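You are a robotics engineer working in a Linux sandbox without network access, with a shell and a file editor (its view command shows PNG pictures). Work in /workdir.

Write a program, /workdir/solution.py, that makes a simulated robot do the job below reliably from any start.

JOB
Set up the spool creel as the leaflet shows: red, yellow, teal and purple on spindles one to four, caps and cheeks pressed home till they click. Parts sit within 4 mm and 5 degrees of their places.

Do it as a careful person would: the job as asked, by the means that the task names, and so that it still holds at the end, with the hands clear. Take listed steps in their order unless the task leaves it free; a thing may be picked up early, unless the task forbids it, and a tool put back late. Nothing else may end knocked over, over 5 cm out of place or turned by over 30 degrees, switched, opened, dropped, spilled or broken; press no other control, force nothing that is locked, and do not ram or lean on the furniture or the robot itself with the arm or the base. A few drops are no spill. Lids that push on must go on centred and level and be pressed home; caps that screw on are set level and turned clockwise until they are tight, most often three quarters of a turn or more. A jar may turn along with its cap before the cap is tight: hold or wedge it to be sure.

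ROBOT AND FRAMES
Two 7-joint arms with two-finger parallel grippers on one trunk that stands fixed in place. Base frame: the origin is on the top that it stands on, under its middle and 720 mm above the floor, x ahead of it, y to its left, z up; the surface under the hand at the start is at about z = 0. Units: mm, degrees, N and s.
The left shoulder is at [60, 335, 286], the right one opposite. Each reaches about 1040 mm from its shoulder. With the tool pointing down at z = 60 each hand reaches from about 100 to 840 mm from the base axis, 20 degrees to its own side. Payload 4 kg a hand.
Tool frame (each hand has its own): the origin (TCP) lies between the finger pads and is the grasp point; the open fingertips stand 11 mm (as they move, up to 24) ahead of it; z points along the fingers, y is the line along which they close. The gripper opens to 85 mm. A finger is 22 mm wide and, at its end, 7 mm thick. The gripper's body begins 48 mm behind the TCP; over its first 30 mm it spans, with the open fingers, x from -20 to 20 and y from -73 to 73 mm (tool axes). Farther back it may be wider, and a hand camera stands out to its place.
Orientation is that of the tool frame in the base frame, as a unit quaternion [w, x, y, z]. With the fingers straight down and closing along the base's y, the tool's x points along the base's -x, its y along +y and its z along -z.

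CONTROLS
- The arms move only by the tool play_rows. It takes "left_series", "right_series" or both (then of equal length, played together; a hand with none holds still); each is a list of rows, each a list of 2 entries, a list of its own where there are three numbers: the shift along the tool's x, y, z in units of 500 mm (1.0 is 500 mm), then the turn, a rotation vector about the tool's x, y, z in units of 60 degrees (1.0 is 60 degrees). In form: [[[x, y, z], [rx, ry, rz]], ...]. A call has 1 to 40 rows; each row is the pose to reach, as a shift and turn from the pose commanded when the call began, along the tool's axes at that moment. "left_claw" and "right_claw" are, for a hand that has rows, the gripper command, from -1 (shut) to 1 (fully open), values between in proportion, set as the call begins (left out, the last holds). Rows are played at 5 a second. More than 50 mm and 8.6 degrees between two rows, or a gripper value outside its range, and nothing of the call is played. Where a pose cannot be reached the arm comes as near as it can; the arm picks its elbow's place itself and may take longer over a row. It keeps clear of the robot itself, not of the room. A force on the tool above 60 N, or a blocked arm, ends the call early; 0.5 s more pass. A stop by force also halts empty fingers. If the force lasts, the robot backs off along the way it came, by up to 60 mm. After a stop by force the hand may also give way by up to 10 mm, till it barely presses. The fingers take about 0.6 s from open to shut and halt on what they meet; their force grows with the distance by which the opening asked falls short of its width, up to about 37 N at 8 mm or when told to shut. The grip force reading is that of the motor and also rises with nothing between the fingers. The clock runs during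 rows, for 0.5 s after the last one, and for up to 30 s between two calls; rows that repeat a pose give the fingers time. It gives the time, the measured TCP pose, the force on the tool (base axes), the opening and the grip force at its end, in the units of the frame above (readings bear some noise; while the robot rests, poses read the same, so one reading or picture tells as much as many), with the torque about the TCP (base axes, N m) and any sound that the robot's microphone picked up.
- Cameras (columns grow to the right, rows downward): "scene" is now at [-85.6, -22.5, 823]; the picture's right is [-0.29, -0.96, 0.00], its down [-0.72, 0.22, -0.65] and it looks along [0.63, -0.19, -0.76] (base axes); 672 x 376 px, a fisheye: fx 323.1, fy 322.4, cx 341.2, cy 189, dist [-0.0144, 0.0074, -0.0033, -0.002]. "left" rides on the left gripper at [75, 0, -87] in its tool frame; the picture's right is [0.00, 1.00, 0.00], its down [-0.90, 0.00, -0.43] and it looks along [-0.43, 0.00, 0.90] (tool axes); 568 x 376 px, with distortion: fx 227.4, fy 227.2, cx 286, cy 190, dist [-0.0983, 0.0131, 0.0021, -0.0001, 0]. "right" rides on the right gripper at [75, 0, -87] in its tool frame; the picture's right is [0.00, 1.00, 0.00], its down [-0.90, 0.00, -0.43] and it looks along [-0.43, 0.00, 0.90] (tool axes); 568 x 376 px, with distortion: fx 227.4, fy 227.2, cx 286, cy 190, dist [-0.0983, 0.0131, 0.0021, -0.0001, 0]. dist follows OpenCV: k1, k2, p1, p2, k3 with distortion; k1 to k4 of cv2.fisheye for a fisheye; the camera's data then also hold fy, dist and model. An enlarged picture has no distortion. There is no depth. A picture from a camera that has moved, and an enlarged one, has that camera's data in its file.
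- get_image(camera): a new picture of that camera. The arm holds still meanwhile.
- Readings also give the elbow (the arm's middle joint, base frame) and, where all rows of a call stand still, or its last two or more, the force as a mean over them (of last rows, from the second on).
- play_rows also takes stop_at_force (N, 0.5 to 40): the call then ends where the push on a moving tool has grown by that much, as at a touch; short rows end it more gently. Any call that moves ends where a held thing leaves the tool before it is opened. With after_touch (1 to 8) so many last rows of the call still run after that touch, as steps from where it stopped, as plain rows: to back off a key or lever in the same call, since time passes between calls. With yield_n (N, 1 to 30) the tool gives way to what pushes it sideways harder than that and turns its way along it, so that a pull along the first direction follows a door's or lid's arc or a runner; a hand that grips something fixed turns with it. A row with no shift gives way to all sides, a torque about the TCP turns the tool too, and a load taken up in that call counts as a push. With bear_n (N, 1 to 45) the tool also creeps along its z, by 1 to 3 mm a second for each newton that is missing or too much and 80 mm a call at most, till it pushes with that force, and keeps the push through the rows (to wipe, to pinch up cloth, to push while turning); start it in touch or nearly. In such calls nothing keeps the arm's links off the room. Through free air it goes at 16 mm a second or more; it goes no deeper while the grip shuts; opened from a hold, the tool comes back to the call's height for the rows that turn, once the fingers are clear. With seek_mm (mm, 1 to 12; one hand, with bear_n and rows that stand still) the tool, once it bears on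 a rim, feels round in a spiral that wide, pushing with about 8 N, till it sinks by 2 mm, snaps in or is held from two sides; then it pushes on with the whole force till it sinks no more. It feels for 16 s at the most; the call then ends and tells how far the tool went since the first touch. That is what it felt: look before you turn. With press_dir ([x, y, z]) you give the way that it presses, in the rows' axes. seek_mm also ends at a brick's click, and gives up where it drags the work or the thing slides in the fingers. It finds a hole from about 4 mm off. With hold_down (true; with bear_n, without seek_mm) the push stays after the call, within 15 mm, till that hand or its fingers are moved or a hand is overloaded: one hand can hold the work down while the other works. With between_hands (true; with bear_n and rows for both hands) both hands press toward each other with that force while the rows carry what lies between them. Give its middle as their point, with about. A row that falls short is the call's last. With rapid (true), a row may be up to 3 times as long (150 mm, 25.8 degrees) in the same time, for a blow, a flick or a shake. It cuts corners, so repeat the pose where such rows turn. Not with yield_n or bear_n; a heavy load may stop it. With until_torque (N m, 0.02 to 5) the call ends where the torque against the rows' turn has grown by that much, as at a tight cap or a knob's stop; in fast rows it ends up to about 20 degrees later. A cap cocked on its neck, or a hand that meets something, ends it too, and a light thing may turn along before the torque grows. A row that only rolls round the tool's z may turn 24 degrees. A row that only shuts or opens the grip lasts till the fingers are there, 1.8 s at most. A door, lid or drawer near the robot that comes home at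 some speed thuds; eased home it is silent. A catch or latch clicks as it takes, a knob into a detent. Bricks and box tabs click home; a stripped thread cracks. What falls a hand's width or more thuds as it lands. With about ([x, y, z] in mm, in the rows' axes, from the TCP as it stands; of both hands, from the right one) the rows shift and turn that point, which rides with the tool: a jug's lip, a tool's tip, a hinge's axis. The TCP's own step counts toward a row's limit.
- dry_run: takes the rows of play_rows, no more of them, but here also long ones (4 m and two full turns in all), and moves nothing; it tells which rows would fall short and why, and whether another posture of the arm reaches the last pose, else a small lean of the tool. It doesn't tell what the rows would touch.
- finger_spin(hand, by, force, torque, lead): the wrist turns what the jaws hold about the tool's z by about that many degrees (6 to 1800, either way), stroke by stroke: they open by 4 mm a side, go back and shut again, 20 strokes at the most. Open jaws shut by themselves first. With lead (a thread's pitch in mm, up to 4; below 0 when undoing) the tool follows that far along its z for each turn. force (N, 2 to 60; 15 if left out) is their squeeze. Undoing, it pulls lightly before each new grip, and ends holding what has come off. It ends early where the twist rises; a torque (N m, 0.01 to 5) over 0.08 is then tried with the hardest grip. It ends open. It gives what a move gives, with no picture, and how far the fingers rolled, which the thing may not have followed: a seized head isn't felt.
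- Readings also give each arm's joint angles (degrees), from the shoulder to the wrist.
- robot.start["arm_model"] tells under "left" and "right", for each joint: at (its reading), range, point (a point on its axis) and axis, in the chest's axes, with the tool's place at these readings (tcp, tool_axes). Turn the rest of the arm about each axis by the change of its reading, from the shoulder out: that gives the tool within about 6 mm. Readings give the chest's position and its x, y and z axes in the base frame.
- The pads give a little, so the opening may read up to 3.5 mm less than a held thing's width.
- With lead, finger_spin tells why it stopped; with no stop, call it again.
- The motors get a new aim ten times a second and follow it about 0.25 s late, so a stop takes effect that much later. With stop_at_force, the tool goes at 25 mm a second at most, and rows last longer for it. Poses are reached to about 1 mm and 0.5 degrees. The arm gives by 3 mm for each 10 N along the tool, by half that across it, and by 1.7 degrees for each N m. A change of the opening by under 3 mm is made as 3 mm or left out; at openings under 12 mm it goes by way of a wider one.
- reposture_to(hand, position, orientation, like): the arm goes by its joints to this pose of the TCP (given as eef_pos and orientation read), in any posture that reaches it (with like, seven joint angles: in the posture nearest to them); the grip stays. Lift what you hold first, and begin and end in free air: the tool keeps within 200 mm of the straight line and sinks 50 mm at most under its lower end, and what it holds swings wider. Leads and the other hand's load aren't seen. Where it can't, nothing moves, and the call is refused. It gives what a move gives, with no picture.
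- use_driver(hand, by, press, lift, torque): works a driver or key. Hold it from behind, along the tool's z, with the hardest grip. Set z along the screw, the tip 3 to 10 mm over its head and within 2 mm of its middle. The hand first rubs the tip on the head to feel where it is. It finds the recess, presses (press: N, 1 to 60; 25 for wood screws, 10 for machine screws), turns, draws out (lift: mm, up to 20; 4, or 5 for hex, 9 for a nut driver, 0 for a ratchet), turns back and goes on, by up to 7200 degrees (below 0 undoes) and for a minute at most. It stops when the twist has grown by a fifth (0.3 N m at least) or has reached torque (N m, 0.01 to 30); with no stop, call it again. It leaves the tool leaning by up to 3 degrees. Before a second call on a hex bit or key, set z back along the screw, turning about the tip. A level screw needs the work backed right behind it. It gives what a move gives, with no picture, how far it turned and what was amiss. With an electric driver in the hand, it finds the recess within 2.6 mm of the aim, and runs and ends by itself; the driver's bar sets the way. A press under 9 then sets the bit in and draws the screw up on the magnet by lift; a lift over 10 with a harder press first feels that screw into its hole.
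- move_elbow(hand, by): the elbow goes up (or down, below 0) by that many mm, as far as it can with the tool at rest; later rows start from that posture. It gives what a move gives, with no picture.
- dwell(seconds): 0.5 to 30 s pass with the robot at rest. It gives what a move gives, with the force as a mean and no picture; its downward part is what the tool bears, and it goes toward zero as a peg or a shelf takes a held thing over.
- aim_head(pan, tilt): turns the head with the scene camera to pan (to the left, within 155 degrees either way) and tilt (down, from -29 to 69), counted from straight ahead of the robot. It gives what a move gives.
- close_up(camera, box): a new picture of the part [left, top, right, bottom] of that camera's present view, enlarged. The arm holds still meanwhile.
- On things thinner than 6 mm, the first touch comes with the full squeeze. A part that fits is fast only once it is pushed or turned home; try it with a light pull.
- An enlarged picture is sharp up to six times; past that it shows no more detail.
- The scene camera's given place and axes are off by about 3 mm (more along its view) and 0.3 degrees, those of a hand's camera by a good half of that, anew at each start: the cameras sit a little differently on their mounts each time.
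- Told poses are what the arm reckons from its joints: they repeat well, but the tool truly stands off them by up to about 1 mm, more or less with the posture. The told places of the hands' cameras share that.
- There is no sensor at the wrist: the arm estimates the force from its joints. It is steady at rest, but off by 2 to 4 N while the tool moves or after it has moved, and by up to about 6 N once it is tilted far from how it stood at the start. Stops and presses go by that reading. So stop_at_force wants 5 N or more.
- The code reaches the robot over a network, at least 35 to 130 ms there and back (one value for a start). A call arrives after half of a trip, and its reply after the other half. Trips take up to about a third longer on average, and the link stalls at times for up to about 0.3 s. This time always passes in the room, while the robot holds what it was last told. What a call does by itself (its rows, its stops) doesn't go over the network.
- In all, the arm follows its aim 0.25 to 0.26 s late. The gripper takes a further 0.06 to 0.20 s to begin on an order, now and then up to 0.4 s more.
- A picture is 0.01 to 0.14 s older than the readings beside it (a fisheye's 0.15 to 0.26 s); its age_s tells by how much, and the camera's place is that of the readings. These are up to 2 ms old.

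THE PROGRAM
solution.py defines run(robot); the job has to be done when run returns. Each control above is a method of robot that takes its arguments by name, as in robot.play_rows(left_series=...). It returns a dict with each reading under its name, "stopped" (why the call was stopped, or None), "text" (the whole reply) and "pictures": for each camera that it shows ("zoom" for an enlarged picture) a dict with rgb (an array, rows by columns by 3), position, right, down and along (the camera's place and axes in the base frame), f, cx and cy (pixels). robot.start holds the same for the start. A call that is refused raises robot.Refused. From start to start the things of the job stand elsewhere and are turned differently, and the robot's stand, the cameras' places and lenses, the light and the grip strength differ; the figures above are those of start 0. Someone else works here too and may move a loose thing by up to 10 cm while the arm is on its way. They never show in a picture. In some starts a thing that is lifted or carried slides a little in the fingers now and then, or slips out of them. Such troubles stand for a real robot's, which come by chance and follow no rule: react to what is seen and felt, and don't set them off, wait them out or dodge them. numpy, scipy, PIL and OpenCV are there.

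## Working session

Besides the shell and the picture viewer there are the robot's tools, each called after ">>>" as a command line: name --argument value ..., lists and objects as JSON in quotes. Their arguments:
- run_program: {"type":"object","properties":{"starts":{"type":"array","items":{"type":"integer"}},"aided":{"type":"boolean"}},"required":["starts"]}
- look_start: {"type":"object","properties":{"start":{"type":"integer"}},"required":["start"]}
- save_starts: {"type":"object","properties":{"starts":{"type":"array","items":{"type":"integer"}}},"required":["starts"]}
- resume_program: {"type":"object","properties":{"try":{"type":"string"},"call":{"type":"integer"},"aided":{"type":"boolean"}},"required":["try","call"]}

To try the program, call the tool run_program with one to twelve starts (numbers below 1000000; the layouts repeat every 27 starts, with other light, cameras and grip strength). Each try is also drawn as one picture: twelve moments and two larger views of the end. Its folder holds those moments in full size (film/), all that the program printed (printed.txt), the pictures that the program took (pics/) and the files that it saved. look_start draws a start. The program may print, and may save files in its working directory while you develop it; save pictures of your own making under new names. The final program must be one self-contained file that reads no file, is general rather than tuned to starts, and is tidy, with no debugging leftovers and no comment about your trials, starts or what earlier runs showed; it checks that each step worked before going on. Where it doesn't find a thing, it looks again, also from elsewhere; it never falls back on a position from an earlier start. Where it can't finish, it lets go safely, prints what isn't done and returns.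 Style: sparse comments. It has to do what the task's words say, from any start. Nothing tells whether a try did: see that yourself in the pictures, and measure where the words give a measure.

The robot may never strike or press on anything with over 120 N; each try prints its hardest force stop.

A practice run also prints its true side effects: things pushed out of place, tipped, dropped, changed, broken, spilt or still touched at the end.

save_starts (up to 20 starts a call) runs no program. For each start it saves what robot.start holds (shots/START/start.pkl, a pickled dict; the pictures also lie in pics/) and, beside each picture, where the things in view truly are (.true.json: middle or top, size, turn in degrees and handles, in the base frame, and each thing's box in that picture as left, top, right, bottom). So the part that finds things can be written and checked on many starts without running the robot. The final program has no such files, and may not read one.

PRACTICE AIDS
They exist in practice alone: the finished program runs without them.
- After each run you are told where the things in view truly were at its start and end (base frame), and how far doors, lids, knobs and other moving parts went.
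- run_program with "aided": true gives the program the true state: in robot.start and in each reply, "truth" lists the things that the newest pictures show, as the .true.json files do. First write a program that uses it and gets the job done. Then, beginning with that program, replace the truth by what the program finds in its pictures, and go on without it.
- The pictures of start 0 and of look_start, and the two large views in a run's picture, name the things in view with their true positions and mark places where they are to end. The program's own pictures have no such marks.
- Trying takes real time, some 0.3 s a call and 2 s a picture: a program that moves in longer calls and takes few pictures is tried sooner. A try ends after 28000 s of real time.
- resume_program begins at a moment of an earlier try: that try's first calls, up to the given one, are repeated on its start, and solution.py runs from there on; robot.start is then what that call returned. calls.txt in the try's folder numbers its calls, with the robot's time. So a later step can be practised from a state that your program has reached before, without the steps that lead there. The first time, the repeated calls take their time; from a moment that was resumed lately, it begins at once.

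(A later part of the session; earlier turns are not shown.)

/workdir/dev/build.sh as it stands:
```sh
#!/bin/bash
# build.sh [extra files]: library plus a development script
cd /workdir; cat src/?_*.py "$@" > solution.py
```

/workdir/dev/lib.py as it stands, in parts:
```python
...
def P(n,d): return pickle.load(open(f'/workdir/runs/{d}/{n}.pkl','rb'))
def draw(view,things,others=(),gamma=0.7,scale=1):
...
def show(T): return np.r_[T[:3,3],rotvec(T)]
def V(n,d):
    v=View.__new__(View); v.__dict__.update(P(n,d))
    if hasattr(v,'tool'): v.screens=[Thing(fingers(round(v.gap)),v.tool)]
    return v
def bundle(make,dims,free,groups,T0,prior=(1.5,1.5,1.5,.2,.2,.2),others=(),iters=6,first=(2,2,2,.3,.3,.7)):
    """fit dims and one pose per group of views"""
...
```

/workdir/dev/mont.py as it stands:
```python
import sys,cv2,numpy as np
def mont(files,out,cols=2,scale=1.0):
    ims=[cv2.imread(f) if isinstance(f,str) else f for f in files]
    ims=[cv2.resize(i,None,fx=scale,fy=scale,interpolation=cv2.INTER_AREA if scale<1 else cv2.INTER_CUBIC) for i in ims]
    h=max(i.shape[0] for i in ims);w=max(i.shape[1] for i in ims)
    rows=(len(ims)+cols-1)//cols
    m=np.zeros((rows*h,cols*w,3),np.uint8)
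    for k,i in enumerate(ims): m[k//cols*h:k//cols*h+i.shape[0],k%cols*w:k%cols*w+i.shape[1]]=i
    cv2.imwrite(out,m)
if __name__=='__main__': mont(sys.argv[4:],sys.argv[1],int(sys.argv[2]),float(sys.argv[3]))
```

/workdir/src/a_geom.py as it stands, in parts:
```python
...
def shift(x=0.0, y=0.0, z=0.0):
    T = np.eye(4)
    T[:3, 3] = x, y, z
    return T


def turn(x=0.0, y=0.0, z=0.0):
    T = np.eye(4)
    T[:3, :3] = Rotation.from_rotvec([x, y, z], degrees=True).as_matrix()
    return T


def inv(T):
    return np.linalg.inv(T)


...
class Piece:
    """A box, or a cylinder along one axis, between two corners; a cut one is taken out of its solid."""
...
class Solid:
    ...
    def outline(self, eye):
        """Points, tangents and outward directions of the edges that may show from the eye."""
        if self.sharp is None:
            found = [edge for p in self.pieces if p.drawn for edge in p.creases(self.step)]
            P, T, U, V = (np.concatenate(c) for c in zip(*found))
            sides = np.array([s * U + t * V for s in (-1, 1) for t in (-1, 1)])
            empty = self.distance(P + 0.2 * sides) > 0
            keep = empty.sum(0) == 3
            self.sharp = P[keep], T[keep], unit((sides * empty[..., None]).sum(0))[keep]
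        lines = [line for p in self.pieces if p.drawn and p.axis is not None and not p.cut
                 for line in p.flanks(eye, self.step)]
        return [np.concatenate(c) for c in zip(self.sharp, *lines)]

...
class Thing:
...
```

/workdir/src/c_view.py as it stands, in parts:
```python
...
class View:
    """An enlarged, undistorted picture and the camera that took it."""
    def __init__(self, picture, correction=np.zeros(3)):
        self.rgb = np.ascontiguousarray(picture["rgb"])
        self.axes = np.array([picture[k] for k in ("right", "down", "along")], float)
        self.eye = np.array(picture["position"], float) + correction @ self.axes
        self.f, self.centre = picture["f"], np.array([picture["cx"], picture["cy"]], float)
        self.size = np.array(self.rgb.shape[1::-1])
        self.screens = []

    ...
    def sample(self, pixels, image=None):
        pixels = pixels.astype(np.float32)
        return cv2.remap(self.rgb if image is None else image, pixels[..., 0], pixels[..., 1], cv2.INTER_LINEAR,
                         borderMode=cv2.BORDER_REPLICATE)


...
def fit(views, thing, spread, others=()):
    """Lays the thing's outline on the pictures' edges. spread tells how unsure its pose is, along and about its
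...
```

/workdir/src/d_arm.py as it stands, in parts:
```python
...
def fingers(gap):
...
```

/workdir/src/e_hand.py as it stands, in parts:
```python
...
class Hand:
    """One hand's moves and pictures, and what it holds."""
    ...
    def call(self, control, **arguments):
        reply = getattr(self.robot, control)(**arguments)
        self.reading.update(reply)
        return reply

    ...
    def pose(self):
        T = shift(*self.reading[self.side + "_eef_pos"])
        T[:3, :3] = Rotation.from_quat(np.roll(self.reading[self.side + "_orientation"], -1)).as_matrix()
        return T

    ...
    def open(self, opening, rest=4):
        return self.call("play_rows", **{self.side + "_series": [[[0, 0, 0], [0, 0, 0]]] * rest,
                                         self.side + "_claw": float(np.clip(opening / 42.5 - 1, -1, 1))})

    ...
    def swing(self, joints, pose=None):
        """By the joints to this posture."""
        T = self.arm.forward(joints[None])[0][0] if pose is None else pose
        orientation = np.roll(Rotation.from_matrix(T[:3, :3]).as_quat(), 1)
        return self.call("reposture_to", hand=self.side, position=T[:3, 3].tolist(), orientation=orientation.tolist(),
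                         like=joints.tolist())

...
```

View /workdir/pics/a.png

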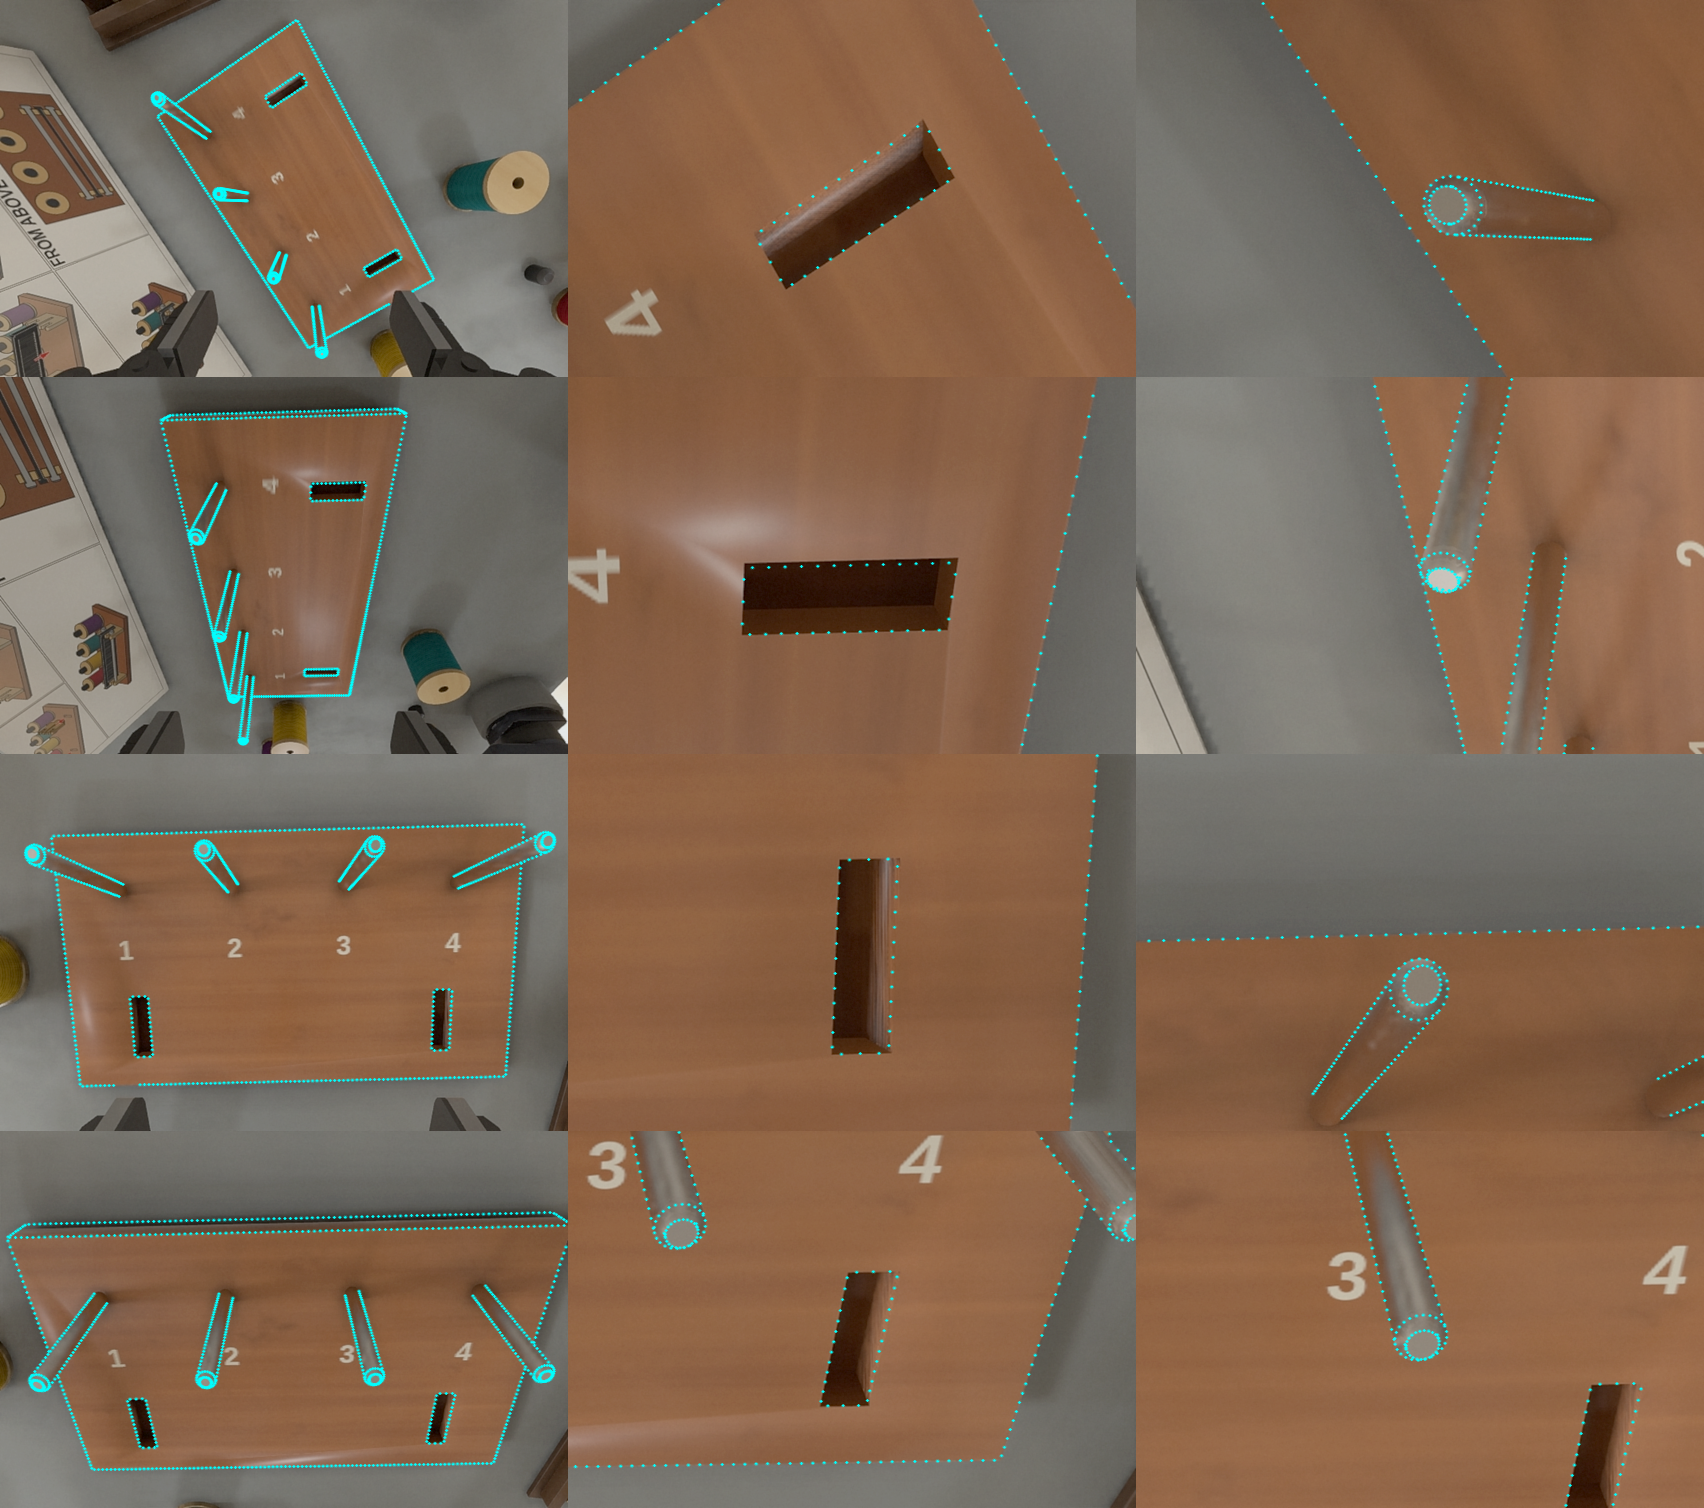

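View /workdir/pics/b.png

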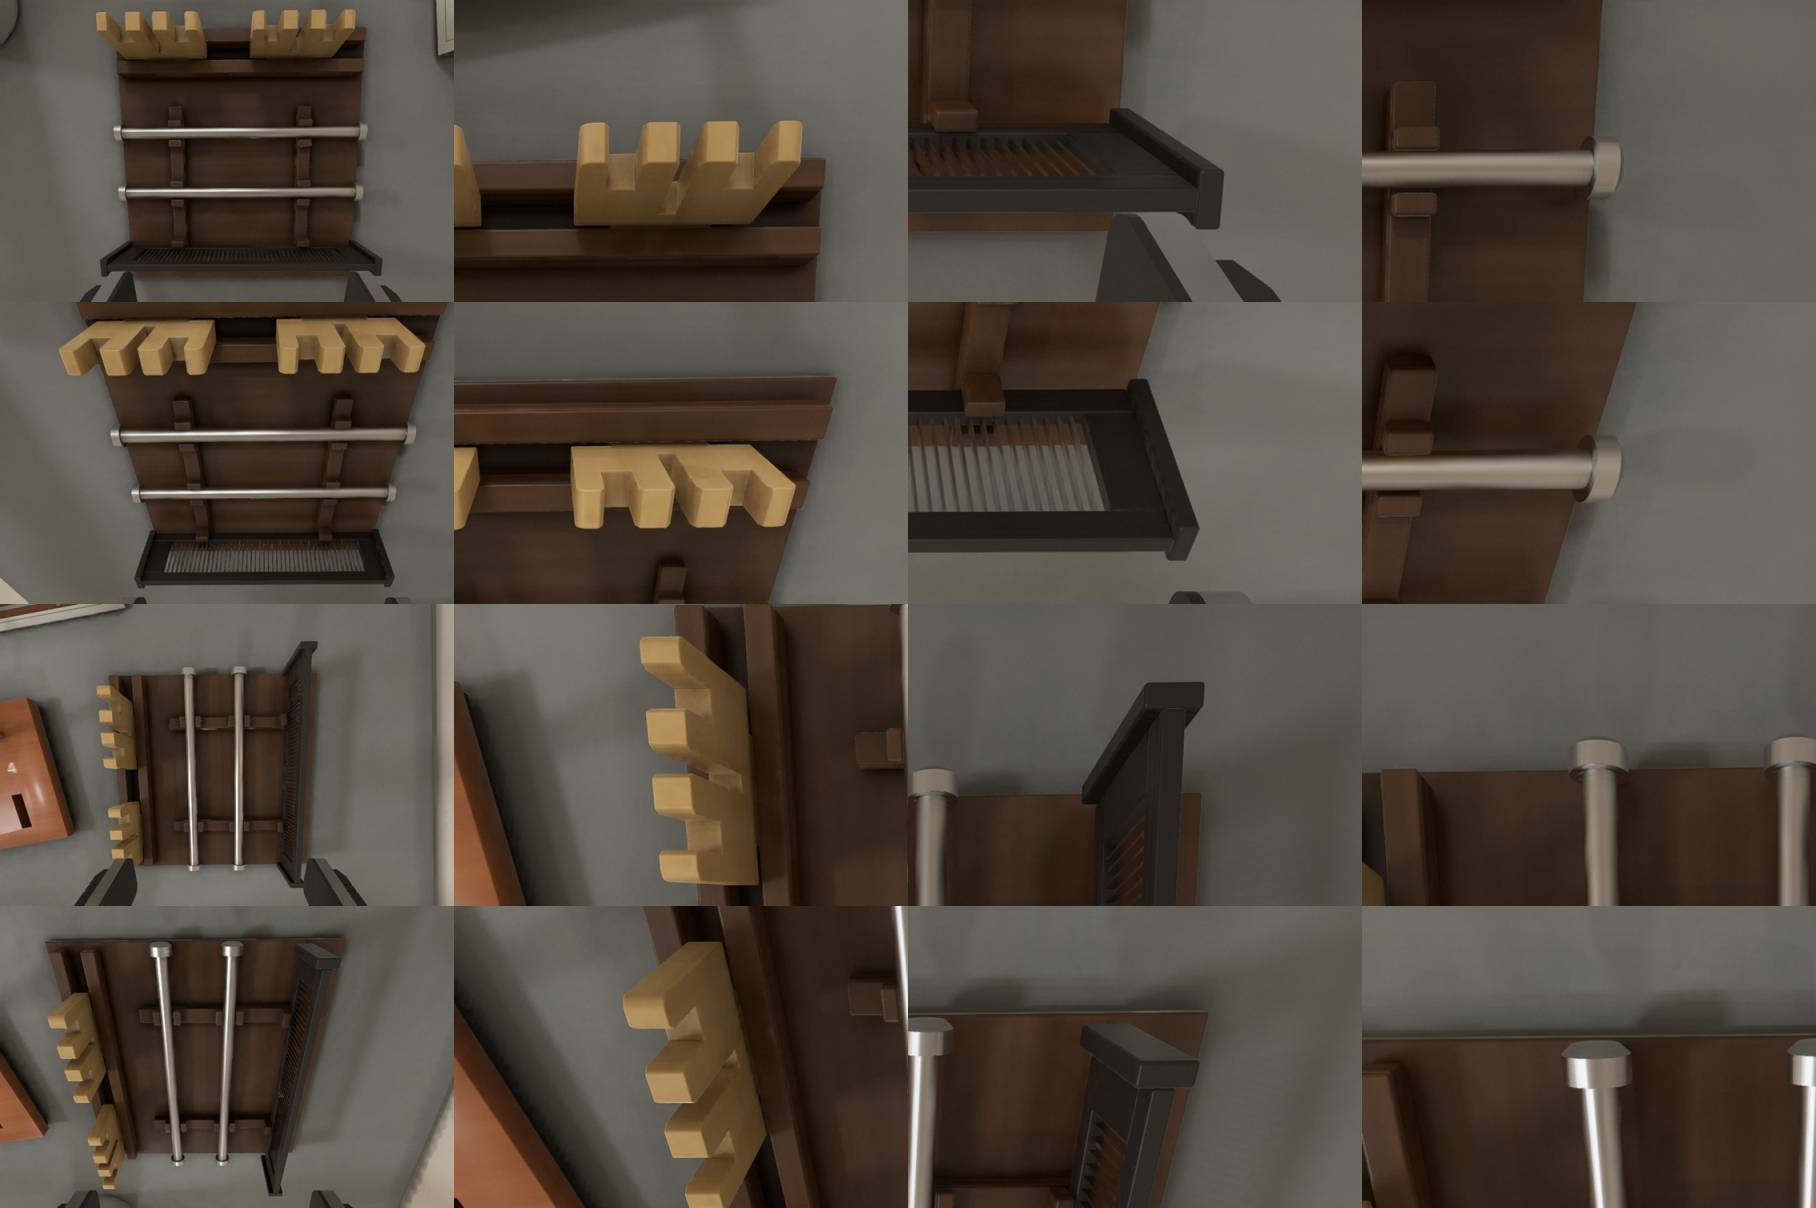

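```bash
cd /workdir/dev; cat > f3.py <<'E'
from lib import *
v=lambda n:V(n,'008_start0')
for a,b in [('b0','b0s'),('b0','b0t'),('b1','b1s'),('b2','b2s'),('b2','b2t'),('b3','b3s'),('r0','r0c'),('r1','r1r'),('r2','r2c'),('r3','r3b'),('fR','fR2')]:
    A,B=v(a),v(b); k=B.f/A.f
    u=np.stack(np.meshgrid(np.arange(568),np.arange(377)),-1).astype(float)
    w=A.sample((u-B.centre)/k+A.centre)
    g1=cv2.GaussianBlur(cv2.cvtColor(w,cv2.COLOR_RGB2GRAY).astype('f4'),(0,0),2); g2=cv2.GaussianBlur(cv2.cvtColor(B.rgb,cv2.COLOR_RGB2GRAY).astype('f4'),(0,0),np.hypot(2,.7*k))
    M=np.eye(2,3,dtype='f4'); c,M=cv2.findTransformECC(g2,g1,M,cv2.MOTION_TRANSLATION)
    print(a,b,'f %.0f %.0f'%(A.f,B.f),'shift in wide px',M[:,2]/k,'expected for a half pixel %.2f'%(.5-.5/k),A.centre,A.size,B.eye-A.eye,np.degrees(np.abs(A.axes-B.axes).max()).round(3))
E
python3 f3.py
```

```text
b0 b0s f 254 1192 shift in wide px [-0.49 -0.45] expected for a half pixel 0.39 [301.4 249. ] [568 377] [0. 0. 0.] 0.006
b0 b0t f 254 1276 shift in wide px [-0.26 -0.12] expected for a half pixel 0.40 [301.4 249. ] [568 377] [0. 0. 0.] 0.006
b1 b1s f 305 1176 shift in wide px [-0.23 -0.16] expected for a half pixel 0.37 [284.6 284.5] [568 377] [0. 0. 0.] 0.0
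b2 b2s f 408 1307 shift in wide px [-0.1   0.06] expected for a half pixel 0.34 [286.  277.2] [568 377] [0. 0. 0.] 0.029
b2 b2t f 408 1227 shift in wide px [-0.62  0.21] expected for a half pixel 0.33 [286.  277.2] [568 377] [-0.1  0.   0. ] 0.034
b3 b3s f 490 1319 shift in wide px [-0.15  0.01] expected for a half pixel 0.31 [285.1 326.9] [568 377] [0.  0.  0.1] 0.006
r0 r0c f 381 824 shift in wide px [-0.08 -0.53] expected for a half pixel 0.27 [297.1 277.7] [568 377] [0. 0. 0.] 0.011
r1 r1r f 421 1307 shift in wide px [-0.36 -0.37] expected for a half pixel 0.34 [327.9 300.7] [568 377] [0.  0.1 0. ] 0.017
r2 r2c f 307 913 shift in wide px [-0.5  -0.12] expected for a half pixel 0.33 [272.3 267.8] [568 377] [-0.1  0.   0. ] 0.017
r3 r3b f 378 1178 shift in wide px [-0.56 -0.38] expected for a half pixel 0.34 [252.3 293.9] [568 377] [-0.1  0.   0. ] 0.017
fR fR2 f 185 477 shift in wide px [-0.26 -0.01] expected for a half pixel 0.31 [285.8 192.5] [568 377] [0. 0. 0.] 0.006
```

```bash
cd /workdir/dev; sed -i 's/keep = empty.sum(0) == 3/keep = empty.sum(0) % 2 == 1/' ../src/a_geom.py
sed -i 's/np.array(\[picture\["cx"\], picture\["cy"\]\], float)/np.array([picture["cx"], picture["cy"]]) - 0.5/' ../src/c_view.py
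sed -i "s/    if hasattr(v,'tool')/    if d=='008_start0': v.centre=v.centre-.5\n&/" lib.py
cat > f2.py <<'E'
from lib import *
v=lambda n:V(n,'008_start0'); g=lambda i:View(P('g%02d'%i,'005_start0'))
def base(deck,tip,sy,s1,s2,r,rt,ch,lx,ly,lw,ll,fl,hx,hy):
    SP=[(x,sy) for x in(-s2,-s1,s1,s2)]
    return Solid(Piece(hx,hy,(deck-24,deck)),*[Piece((x-r,x+r),(y-r,y+r),(deck-1,tip-ch),axis=2) for x,y in SP],
      *[Piece((x-rt,x+rt),(y-rt,y+rt),(tip-2.5,tip),axis=2) for x,y in SP],*[Piece((x-lw,x+lw),(ly-ll,ly+ll),(fl,deck),cut=True) for x in(-lx,lx)],step=3)
d=dict(deck=24,tip=116,sy=47,s1=35,s2=105,r=3.95,rt=2.5,ch=2,lx=100,ly=-40,lw=6.3,ll=20.4,fl=7,hx=145,hy=80)
groups=[[v('b%d%s'%(i,s)) for s in('','s','t')] for i in range(5)]
S,poses=bundle(base,d,[k for k in d if k not in('deck','s2')],groups,shift(318,-181.5,-1)@turn(z=-88.6),iters=8,prior=(3,3,3,.2,.2,.2))
ims=[draw(gr[1],[Thing(S,T)]) for gr,T in zip(groups[:3],poses)]
def cheek(w,t,h,m,md,a,b,od):
    return Solid(Piece(w,t,(0,h)),Piece(20,6,(-16,1),drawn=False),Piece(m,t,(md,h),cut=True),Piece((a,b),t,(od,h),cut=True),Piece((-b,-a),t,(od,h),cut=True))
d=dict(w=36,t=6,h=57,m=3.6,md=12,a=15.5,b=26.5,od=35)
off=[(0,-2.5,0),(0,-2.5,0),(-2.5,0,0),(-2.5,0,0)]
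groups=[[v('r%dc'%i)] for i in range(4)]
S,poses=bundle(cheek,d,[k for k in d if k!='w'],groups,shift(344.5,-427,21)@turn(z=-8.6),iters=8,prior=(3,3,2,.3,.3,.3))
ims+=[draw(gr[0],[Thing(S,T)]) for gr,T in zip(groups[:3],poses)]
def reed(l,li,t,f,h,ht,hb):
    return Solid(Piece(li+.1,t,(hb,ht)),Piece((li,l),f,(0,h)),Piece((-l,-li),f,(0,h)),step=3)
d=dict(l=113.5,li=107.5,t=3,f=7.5,h=62,ht=62,hb=0)
groups=[[v('r%dr'%i),v('r%d'%i)] for i in range(4)]
S,poses=bundle(reed,d,[k for k in d if k!='l'],groups,shift(273,-598,15)@turn(z=-8.6),iters=8,prior=(3,3,2,.3,.3,.3))
ims+=[draw(gr[0],[Thing(S,T)]) for gr,T in zip(groups[1:],poses[1:])]
def bar(l,li,r,f):
    return Solid(Piece(li+.1,r,r,axis=0),Piece((li,l),f,f,axis=0),Piece((-l,-li),f,f,axis=0))
d=dict(l=115.5,li=109,r=4.8,f=8.5)
groups=[[v('r%db'%i),v('r%d'%i)] for i in range(4)]
S,poses=bundle(bar,d,[k for k in d if k!='l'],groups,shift(289,-488,20)@turn(z=-8.6),iters=8,prior=(3,3,2,.01,.3,.3),first=(2,2,2,.01,.3,.5))
ims+=[draw(gr[0],[Thing(S,T)]) for gr,T in zip(groups[1:],poses[1:])]
mont(ims,'../pics/a.png',3)
def spool(r,t,h,ry):
    return Solid(Piece(r,r,(0,t),axis=2),Piece(ry,ry,(1,69),axis=2),Piece(r,r,(70-t,70),axis=2),Piece(h,h,(0,70),axis=2,cut=True))
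d=dict(r=26,t=4,h=5.1,ry=24.5)
bundle(spool,d,list(d),[[g(6),g(7)]],shift(314,30.5,-1),prior=(2,2,1,.2,.2,.01),first=(2,2,2,.3,.3,.01))
def cap(r,h,rt,top): return Solid(Piece(r,r,(0,h),axis=2),Piece(rt,rt,(15,top),axis=2),step=1)
d=dict(r=10.4,h=16,rt=4.6,top=20)
bundle(cap,d,list(d),[[g(4),g(5)]],shift(269,341,-1),prior=(2,2,1,.2,.2,.01),first=(2,2,2,.3,.3,.01))
def washer(r,h,t): return Solid(Piece(r,r,(0,t),axis=2),Piece(h,h,(0,t),axis=2,cut=True))
d=dict(r=19,h=4.6,t=5)
bundle(washer,d,list(d),[[g(1)],[g(3)]],[shift(297.5,213.5,15),shift(298,210,15)],prior=(2,2,1,.2,.2,.01),first=(2,2,2,.3,.3,.01))
E
python3 f2.py
```

```text
{'tip': '115.26+-0.08', 'sy': '47.16+-0.03', 's1': '35.02+-0.01', 'r': '3.97+-0.01', 'rt': '2.51+-0.01', 'ch': '2.27+-0.05', 'lx': '100.15+-0.03', 'ly': '-40.05+-0.03', 'lw': '6.26+-0.02', 'll': '20.30+-0.02', 'fl': '10.11+-0.09', 'hx': '144.99+-0.04', 'hy': '79.99+-0.03'} rms [0.44 0.11 0.11 0.35 0.17 0.08 0.22 0.13 0.09 0.22 0.1  0.08 0.41 0.1  0.12]
   [ 318.03 -177.5    -1.81    0.35    0.27  -88.69]
   [ 316.38 -177.24    0.29    0.27    0.41  -88.58]
   [ 315.27 -182.62   -1.71   -0.18    0.04  -88.74]
   [ 314.99 -183.08   -0.24   -0.12    0.01  -88.6 ]
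   [ 320.48 -184.28   -1.57    0.11   -0.32  -88.68]
{'t': '5.83+-0.01', 'h': '57.89+-0.23', 'm': '3.54+-0.02', 'md': '11.72+-0.19', 'a': '15.49+-0.02', 'b': '26.55+-0.03', 'od': '36.08+-0.18'} rms [0.15 0.15 0.15 0.13]
   [ 344.51 -428.75   18.03   -0.28   -0.17   -8.51]
   [ 344.07 -429.07   19.38    0.04   -0.2    -8.34]
   [ 340.19 -427.32   18.5    -0.12    0.21   -8.52]
   [ 339.33 -426.64   19.43   -0.12   -0.02   -8.4 ]
{'li': '107.57+-0.03', 't': '2.94+-0.01', 'f': '7.14+-0.03', 'h': '61.26+-0.17', 'ht': '61.14+-0.17', 'hb': '-0.08+-0.15'} rms [0.13 0.23 0.11 0.23 0.15 0.32 0.14 0.32]
   [ 273.52 -600.34   13.28   -0.15   -0.42   -8.42]
   [ 273.13 -601.28   15.15   -0.2    -0.35   -8.18]
   [ 269.01 -598.71   14.27   -0.16    0.01   -8.5 ]
   [ 268.53 -598.33   15.4    -0.13    0.24   -8.42]
{'li': '109.45+-0.04', 'r': '4.27+-0.01', 'f': '8.35+-0.03'} rms [0.17 0.31 0.24 0.31 0.16 0.33 0.17 0.38]
   [ 288.89 -490.34   15.65   -0.03   -0.37   -8.39]
   [ 288.57 -492.61   18.06    0.01    0.13   -8.54]
   [ 288.35 -489.99   21.52   -0.02   -0.22   -8.5 ]
   [ 288.33 -488.91   16.67    0.02    0.2    -8.41]
{'r': '25.84+-0.01', 't': '5.13+-0.05', 'h': '5.08+-3.16', 'ry': '24.36+-0.02'} rms [0.08 0.08]
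   [313.45  30.56   0.37   0.09  -0.16  -0.  ]
{'r': '10.39+-0.01', 'h': '15.54+-0.23', 'rt': '4.35+-0.03', 'top': '19.38+-0.32'} rms [0.11 0.11]
   [269.08 341.1   -0.73   0.04  -0.12   0.  ]
{'r': '18.95+-0.07', 'h': '4.60+-3.16', 't': '4.77+-0.11'} rms [0.09 0.09]
   [297.34 213.64  15.2    0.03   0.03  -0.  ]
   [298.53 212.21  15.17   0.03  -0.05  -0.  ]
```

View /workdir/pics/a.png

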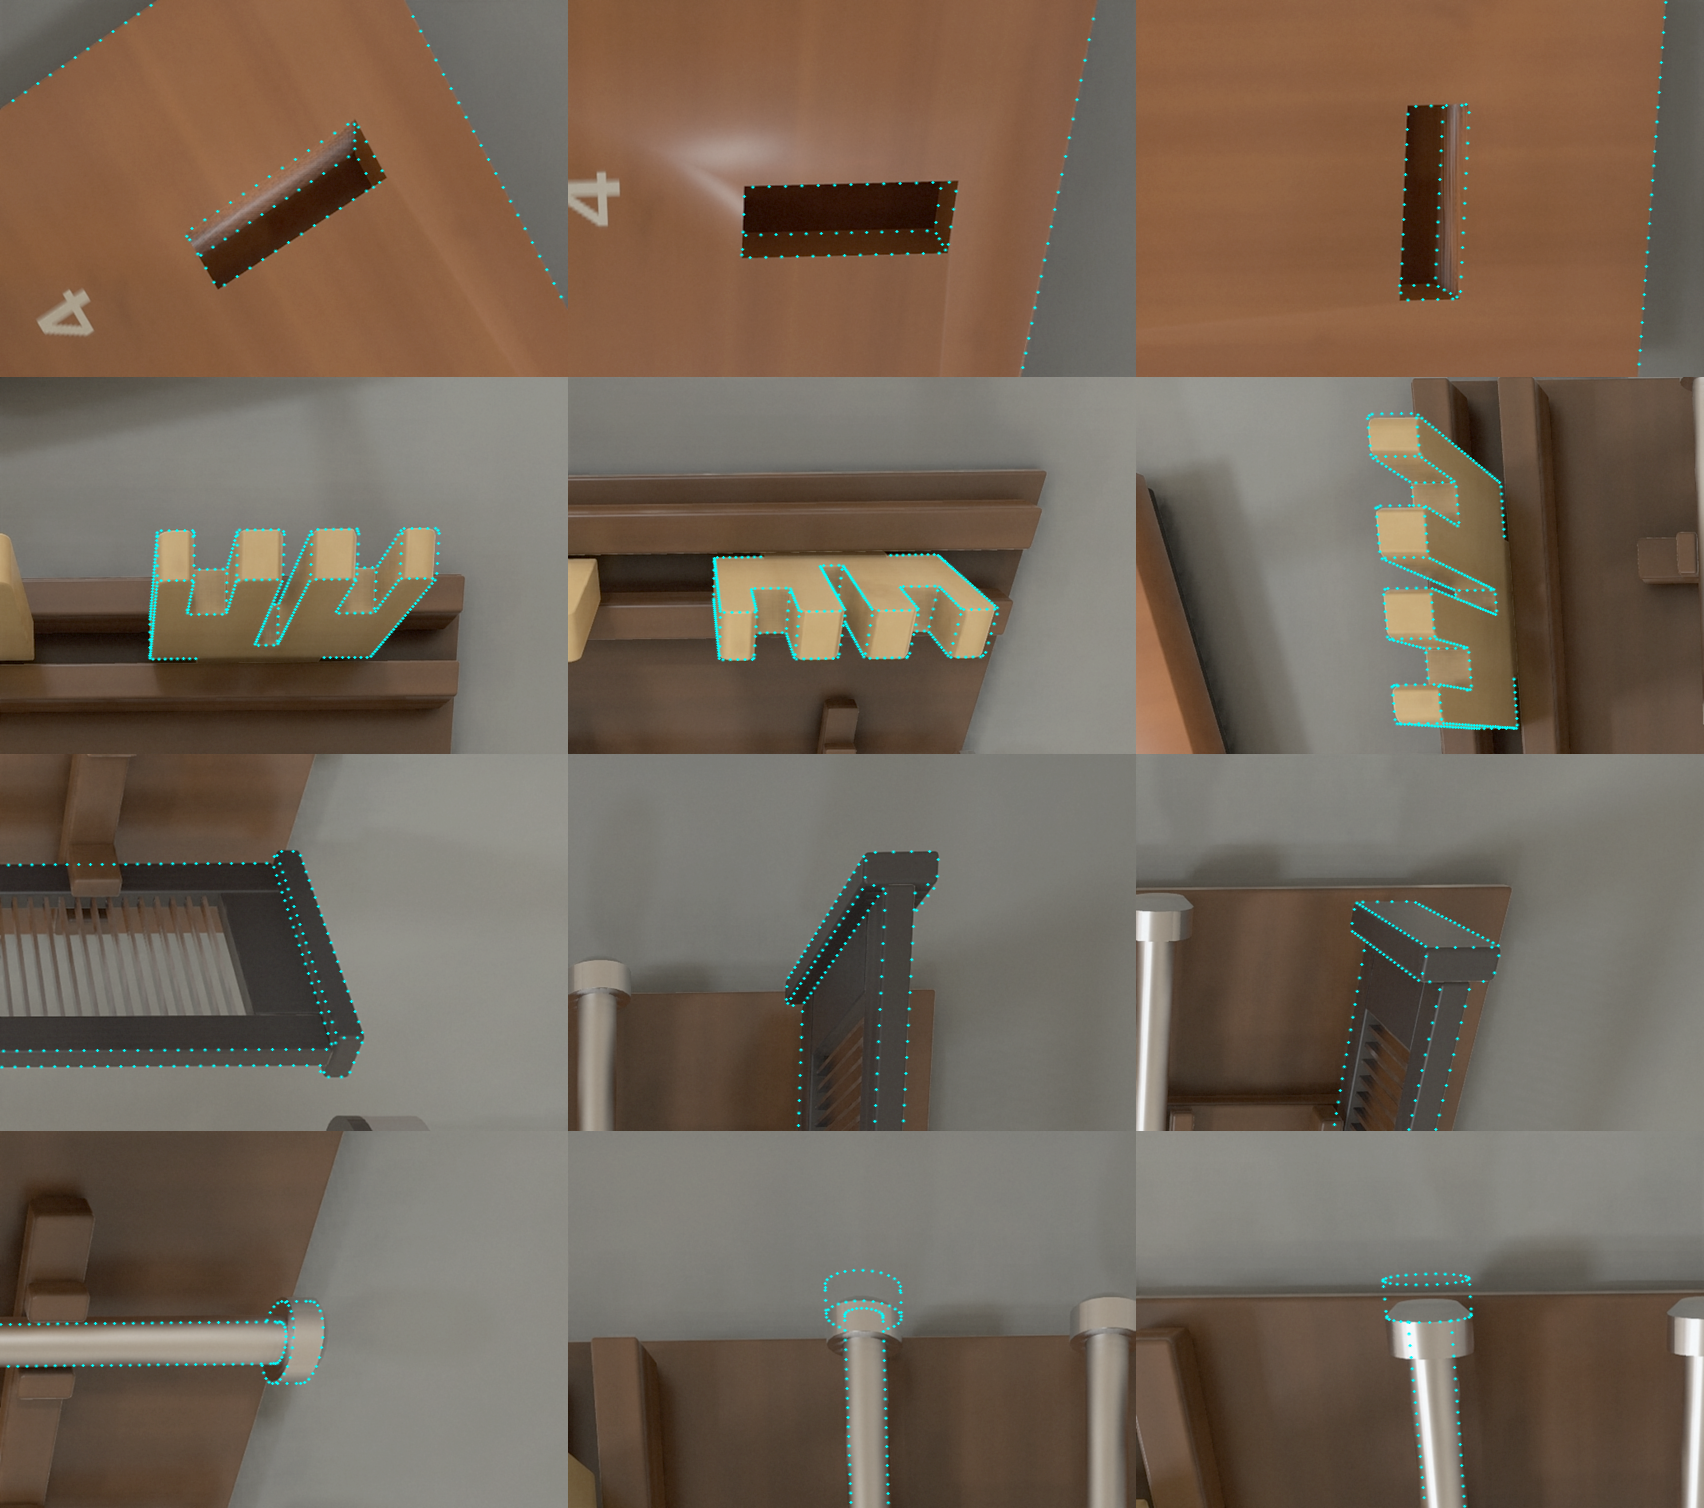

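```bash
cd /workdir/dev; cat > f4.py <<'E'
from lib import *
v=lambda n:V(n,'008_start0')
ims=[]
for n in('fR2','fL2'):
    x=v(n); x.screens=[]; F=Thing(fingers(85),x.tool)
    t,sh=fit([x],F,[2,2,2,.2,.2,.2]); print(x.gap,show(inv(x.tool)@t.pose),sh)
    ims.append(draw(x,[t],gamma=.5,scale=2)[100:]); 
ims.append(draw(x,[],gamma=.5,scale=2)[100:])
mont(ims,'../pics/a.png',1)
E
python3 f4.py
```

```text
85.2 [-2.1   0.44  2.18 -0.15 -0.04  0.04] 0.7942857142857143
85.2 [ 0.05  2.12  1.04  0.1  -0.06 -0.16] 0.92
```

View /workdir/pics/a.png

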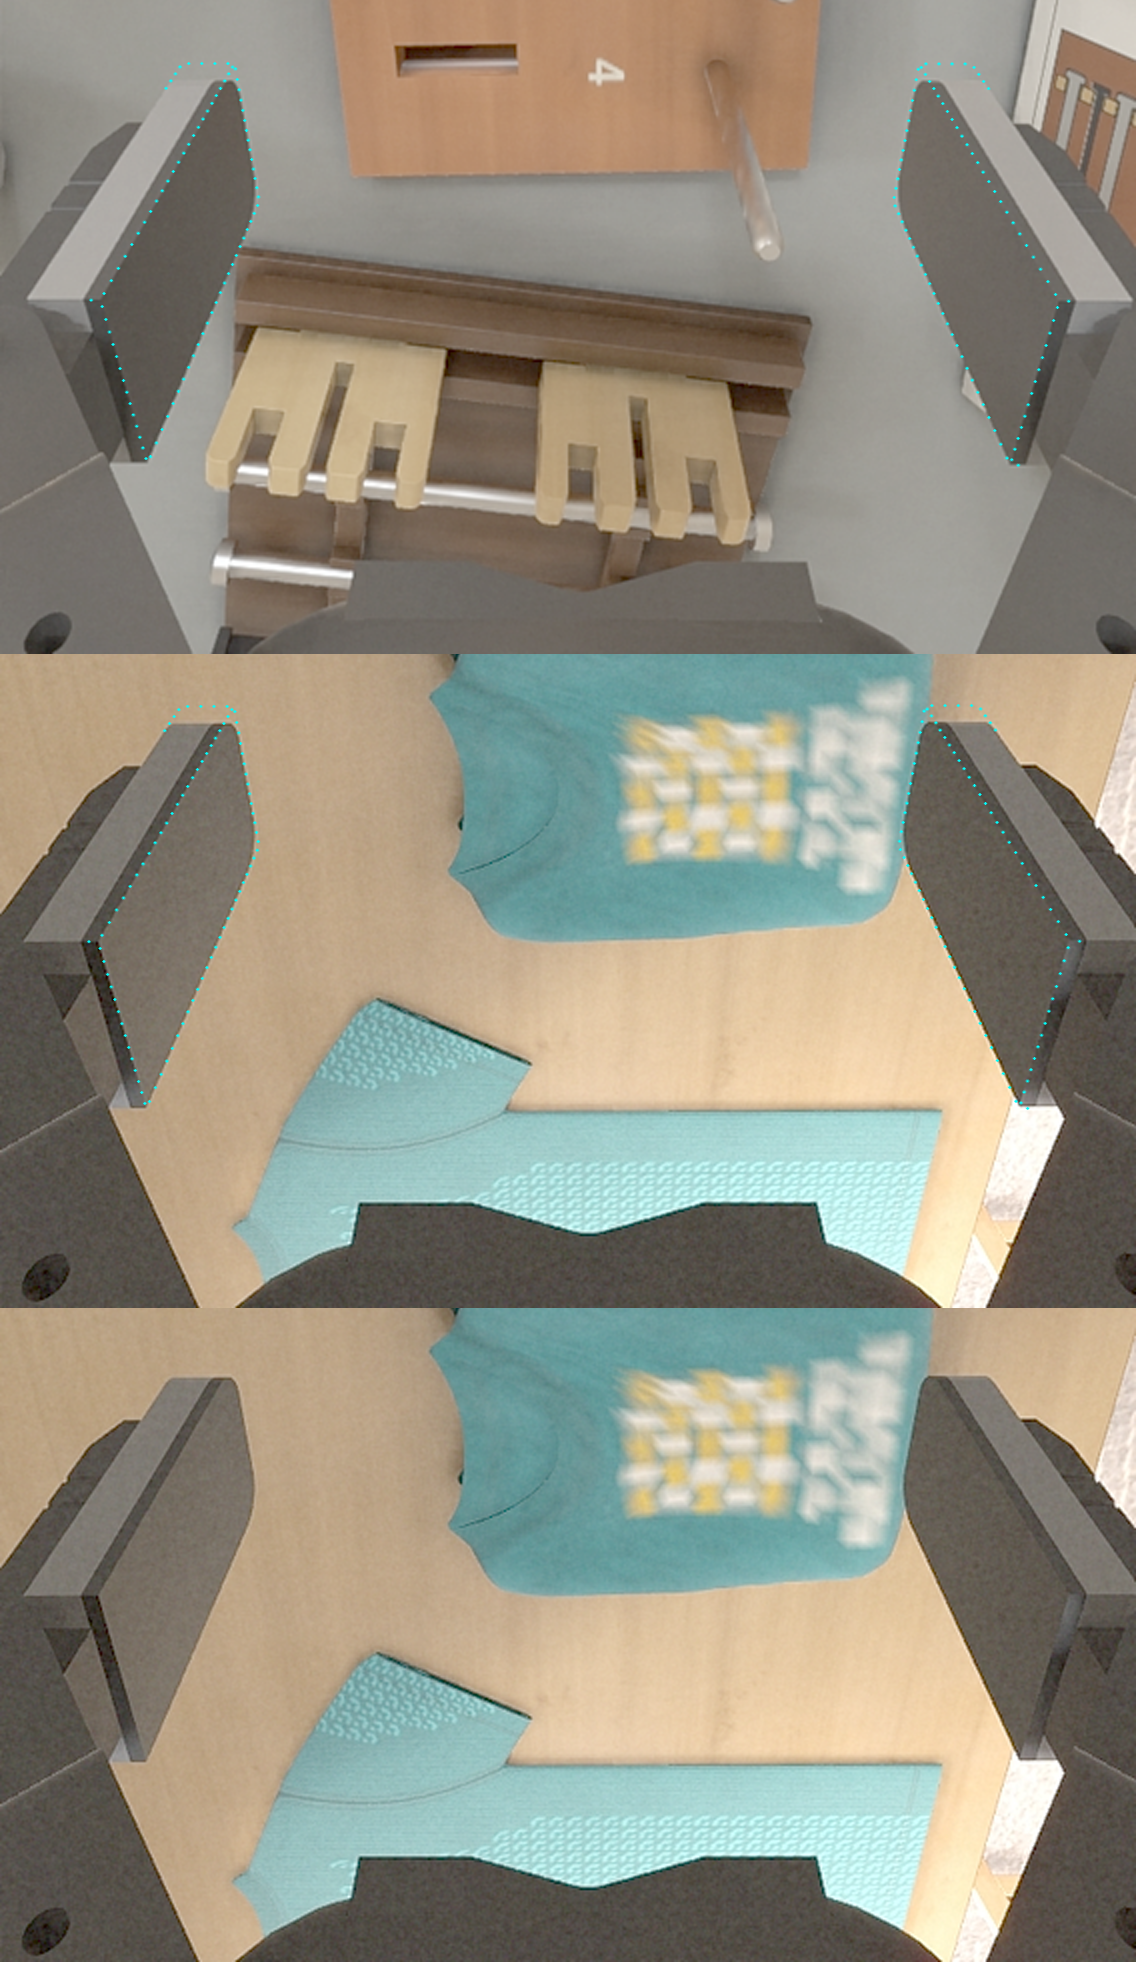

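```bash
cd /workdir/dev; cat > ../src/b_parts.py <<'E'


# ---------------------------------------------------------------- the kit's parts, each in its own frame

DECK, TIP = 24.0, 115.6
SPINDLES = [(x, 47.0) for x in (-105, -35, 35, 105)]
SLOTS = [(x, -40.0) for x in (-100, 100)]


def about(middle, half):
    return middle - half, middle + half


BASE = Solid(Piece(145, 80, (0, DECK)),
             *[Piece(about(x, 4), about(y, 4), (DECK - 1, TIP - 2.3), axis=2) for x, y in SPINDLES],
             *[Piece(about(x, 2.5), about(y, 2.5), (TIP - 3, TIP), axis=2) for x, y in SPINDLES],
             *[Piece(about(x, 6.27), about(y, 20.3), (10, DECK), cut=True) for x, y in SLOTS], step=3)
WASHER = Solid(Piece(18.95, 18.95, (0, 5), axis=2), Piece(4.6, 4.6, (0, 5), axis=2, cut=True))
SPOOL = Solid(Piece(25.85, 25.85, (0, 5), axis=2), Piece(24.4, 24.4, (1, 69), axis=2), Piece(25.85, 25.85, (65, 70), axis=2),
              Piece(5.1, 5.1, (0, 70), axis=2, cut=True))
CAP = Solid(Piece(10.4, 10.4, (0, 15.8), axis=2), Piece(7.5, 7.5, (15, 17.8), axis=2, drawn=False),
            Piece(4.4, 4.4, (15, 19.8), axis=2), step=1)
CHEEK = Solid(Piece(36, 5.85, (0, 58.3)), Piece(20, 5.85, (-13, 1), drawn=False), Piece(3.55, 5.85, (12, 58.3), cut=True),
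              *[Piece(about(x, 5.53), 5.85, (36.3, 58.3), cut=True) for x in (-21, 21)])
REED = Solid(Piece(107.7, 2.95, (0, 61.4)), *[Piece(about(x, 2.95), 7.15, (0, 61.4)) for x in (-110.55, 110.55)], step=3)
BAR = Solid(Piece(109.6, 4.5, 4.5, axis=0), *[Piece(about(x, 3), 8.4, 8.4, axis=0) for x in (-112.5, 112.5)])
E
cat > f5.py <<'E'
from lib import *
from scipy.optimize import least_squares
v=lambda n:V(n,'008_start0')
def P6(x): return shift(*x[:3])@turn(*x[3:])
for sel in (('',),('','s','t')):
  groups=[[v('b%d%s'%(i,s)) for s in sel] for i in range(5)]
  Bs=[fit(g,Thing(BASE,shift(318,-181.5,-1)@turn(z=-88.6)),[3,3,3,.5,.5,1])[0].pose for g in groups]
  Ws=[g[0].tool for g in groups]
  def res(x):
    X=P6(x[:6]);B=shift(*x[6:9])@turn(z=x[9])
    return np.r_[np.concatenate([show(inv(B@shift(z=50))@W@X@inv(W)@Bi@shift(z=50))/[.5,.5,.5,.1,.1,.1] for W,Bi in zip(Ws,Bs)]),x[:6]/[2,2,2,.25,.25,.25],x[8]/.7]
  r=least_squares(res,np.r_[np.zeros(6),318,-181,0,-88.6]); print(r.x); print(r.fun[:30].reshape(5,6)*[.5,.5,.5,.1,.1,.1])
E
python3 f5.py
```

```text
[   2.44   -1.39   -0.84    0.16    0.27    0.03  318.4  -181.     -0.16  -88.67]
[[ 0.05 -0.09 -0.02 -0.03  0.03  0.03]
 [-0.14  0.04 -0.16 -0.03  0.22  0.01]
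 [-0.2  -0.17  0.1   0.02  0.05 -0.06]
 [ 0.13  0.11 -0.15  0.05  0.06  0.  ]
 [ 0.17  0.13  0.16  0.04  0.13  0.02]]
[   2.37   -1.35   -0.91    0.16    0.26    0.03  318.35 -181.02   -0.18  -88.68]
[[ 0.04 -0.11  0.04 -0.02  0.06  0.02]
 [-0.08  0.06  0.03 -0.03  0.21 -0.01]
 [-0.23 -0.19  0.12  0.04  0.06 -0.04]
 [ 0.14  0.1  -0.14  0.05  0.06  0.03]
 [ 0.12  0.15 -0.13  0.04  0.14 -0.  ]]
```

```bash
cd /workdir/dev; cat > x2.py <<'E'

import pickle
def run(robot):
    reading=dict(robot.start); L,R=Hand(robot,'left',reading),Hand(robot,'right',reading)
    for h in (L,R):
        q0=h.joints; q1=np.array([0,-25,0,50,0,55,90.])
        for t in (.25,.5,.75,1): h.swing(q0+(q1-q0)*t)
    print(L.pose[:3,3],R.pose[:3,3],L.joints,R.joints,reading['time_s'])
    L.call('aim_head',pan=0,tilt=69)
    p=robot.get_image(camera='scene')['pictures']['scene']; out={'full':p}
    K=np.array([[p['f'],0,p['cx']],[0,p['fy'],p['cy']],[0,0,1]]); M=np.array([p[k] for k in('right','down','along')])
    for i,y in enumerate((-480,0,480)):
        pts=np.array([[x,y+d,0.] for x in(-40,300,720) for d in(-340,340)])
        u=cv2.fisheye.projectPoints(((pts-p['position'])@M.T)[None],np.zeros(3),np.zeros(3),K,np.array(p['dist'],float))[0][0]
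        box=[int(v) for v in (*np.maximum(u.min(0),0),*np.minimum(u.max(0),[672,376]))]
        out[i]=robot.close_up(camera='scene',box=box)['pictures']['zoom']; print(box,out[i]['f'])
    pickle.dump(out,open('survey.pkl','wb'))
E
./build.sh dev/x2.py
```

```text
(no output)
```

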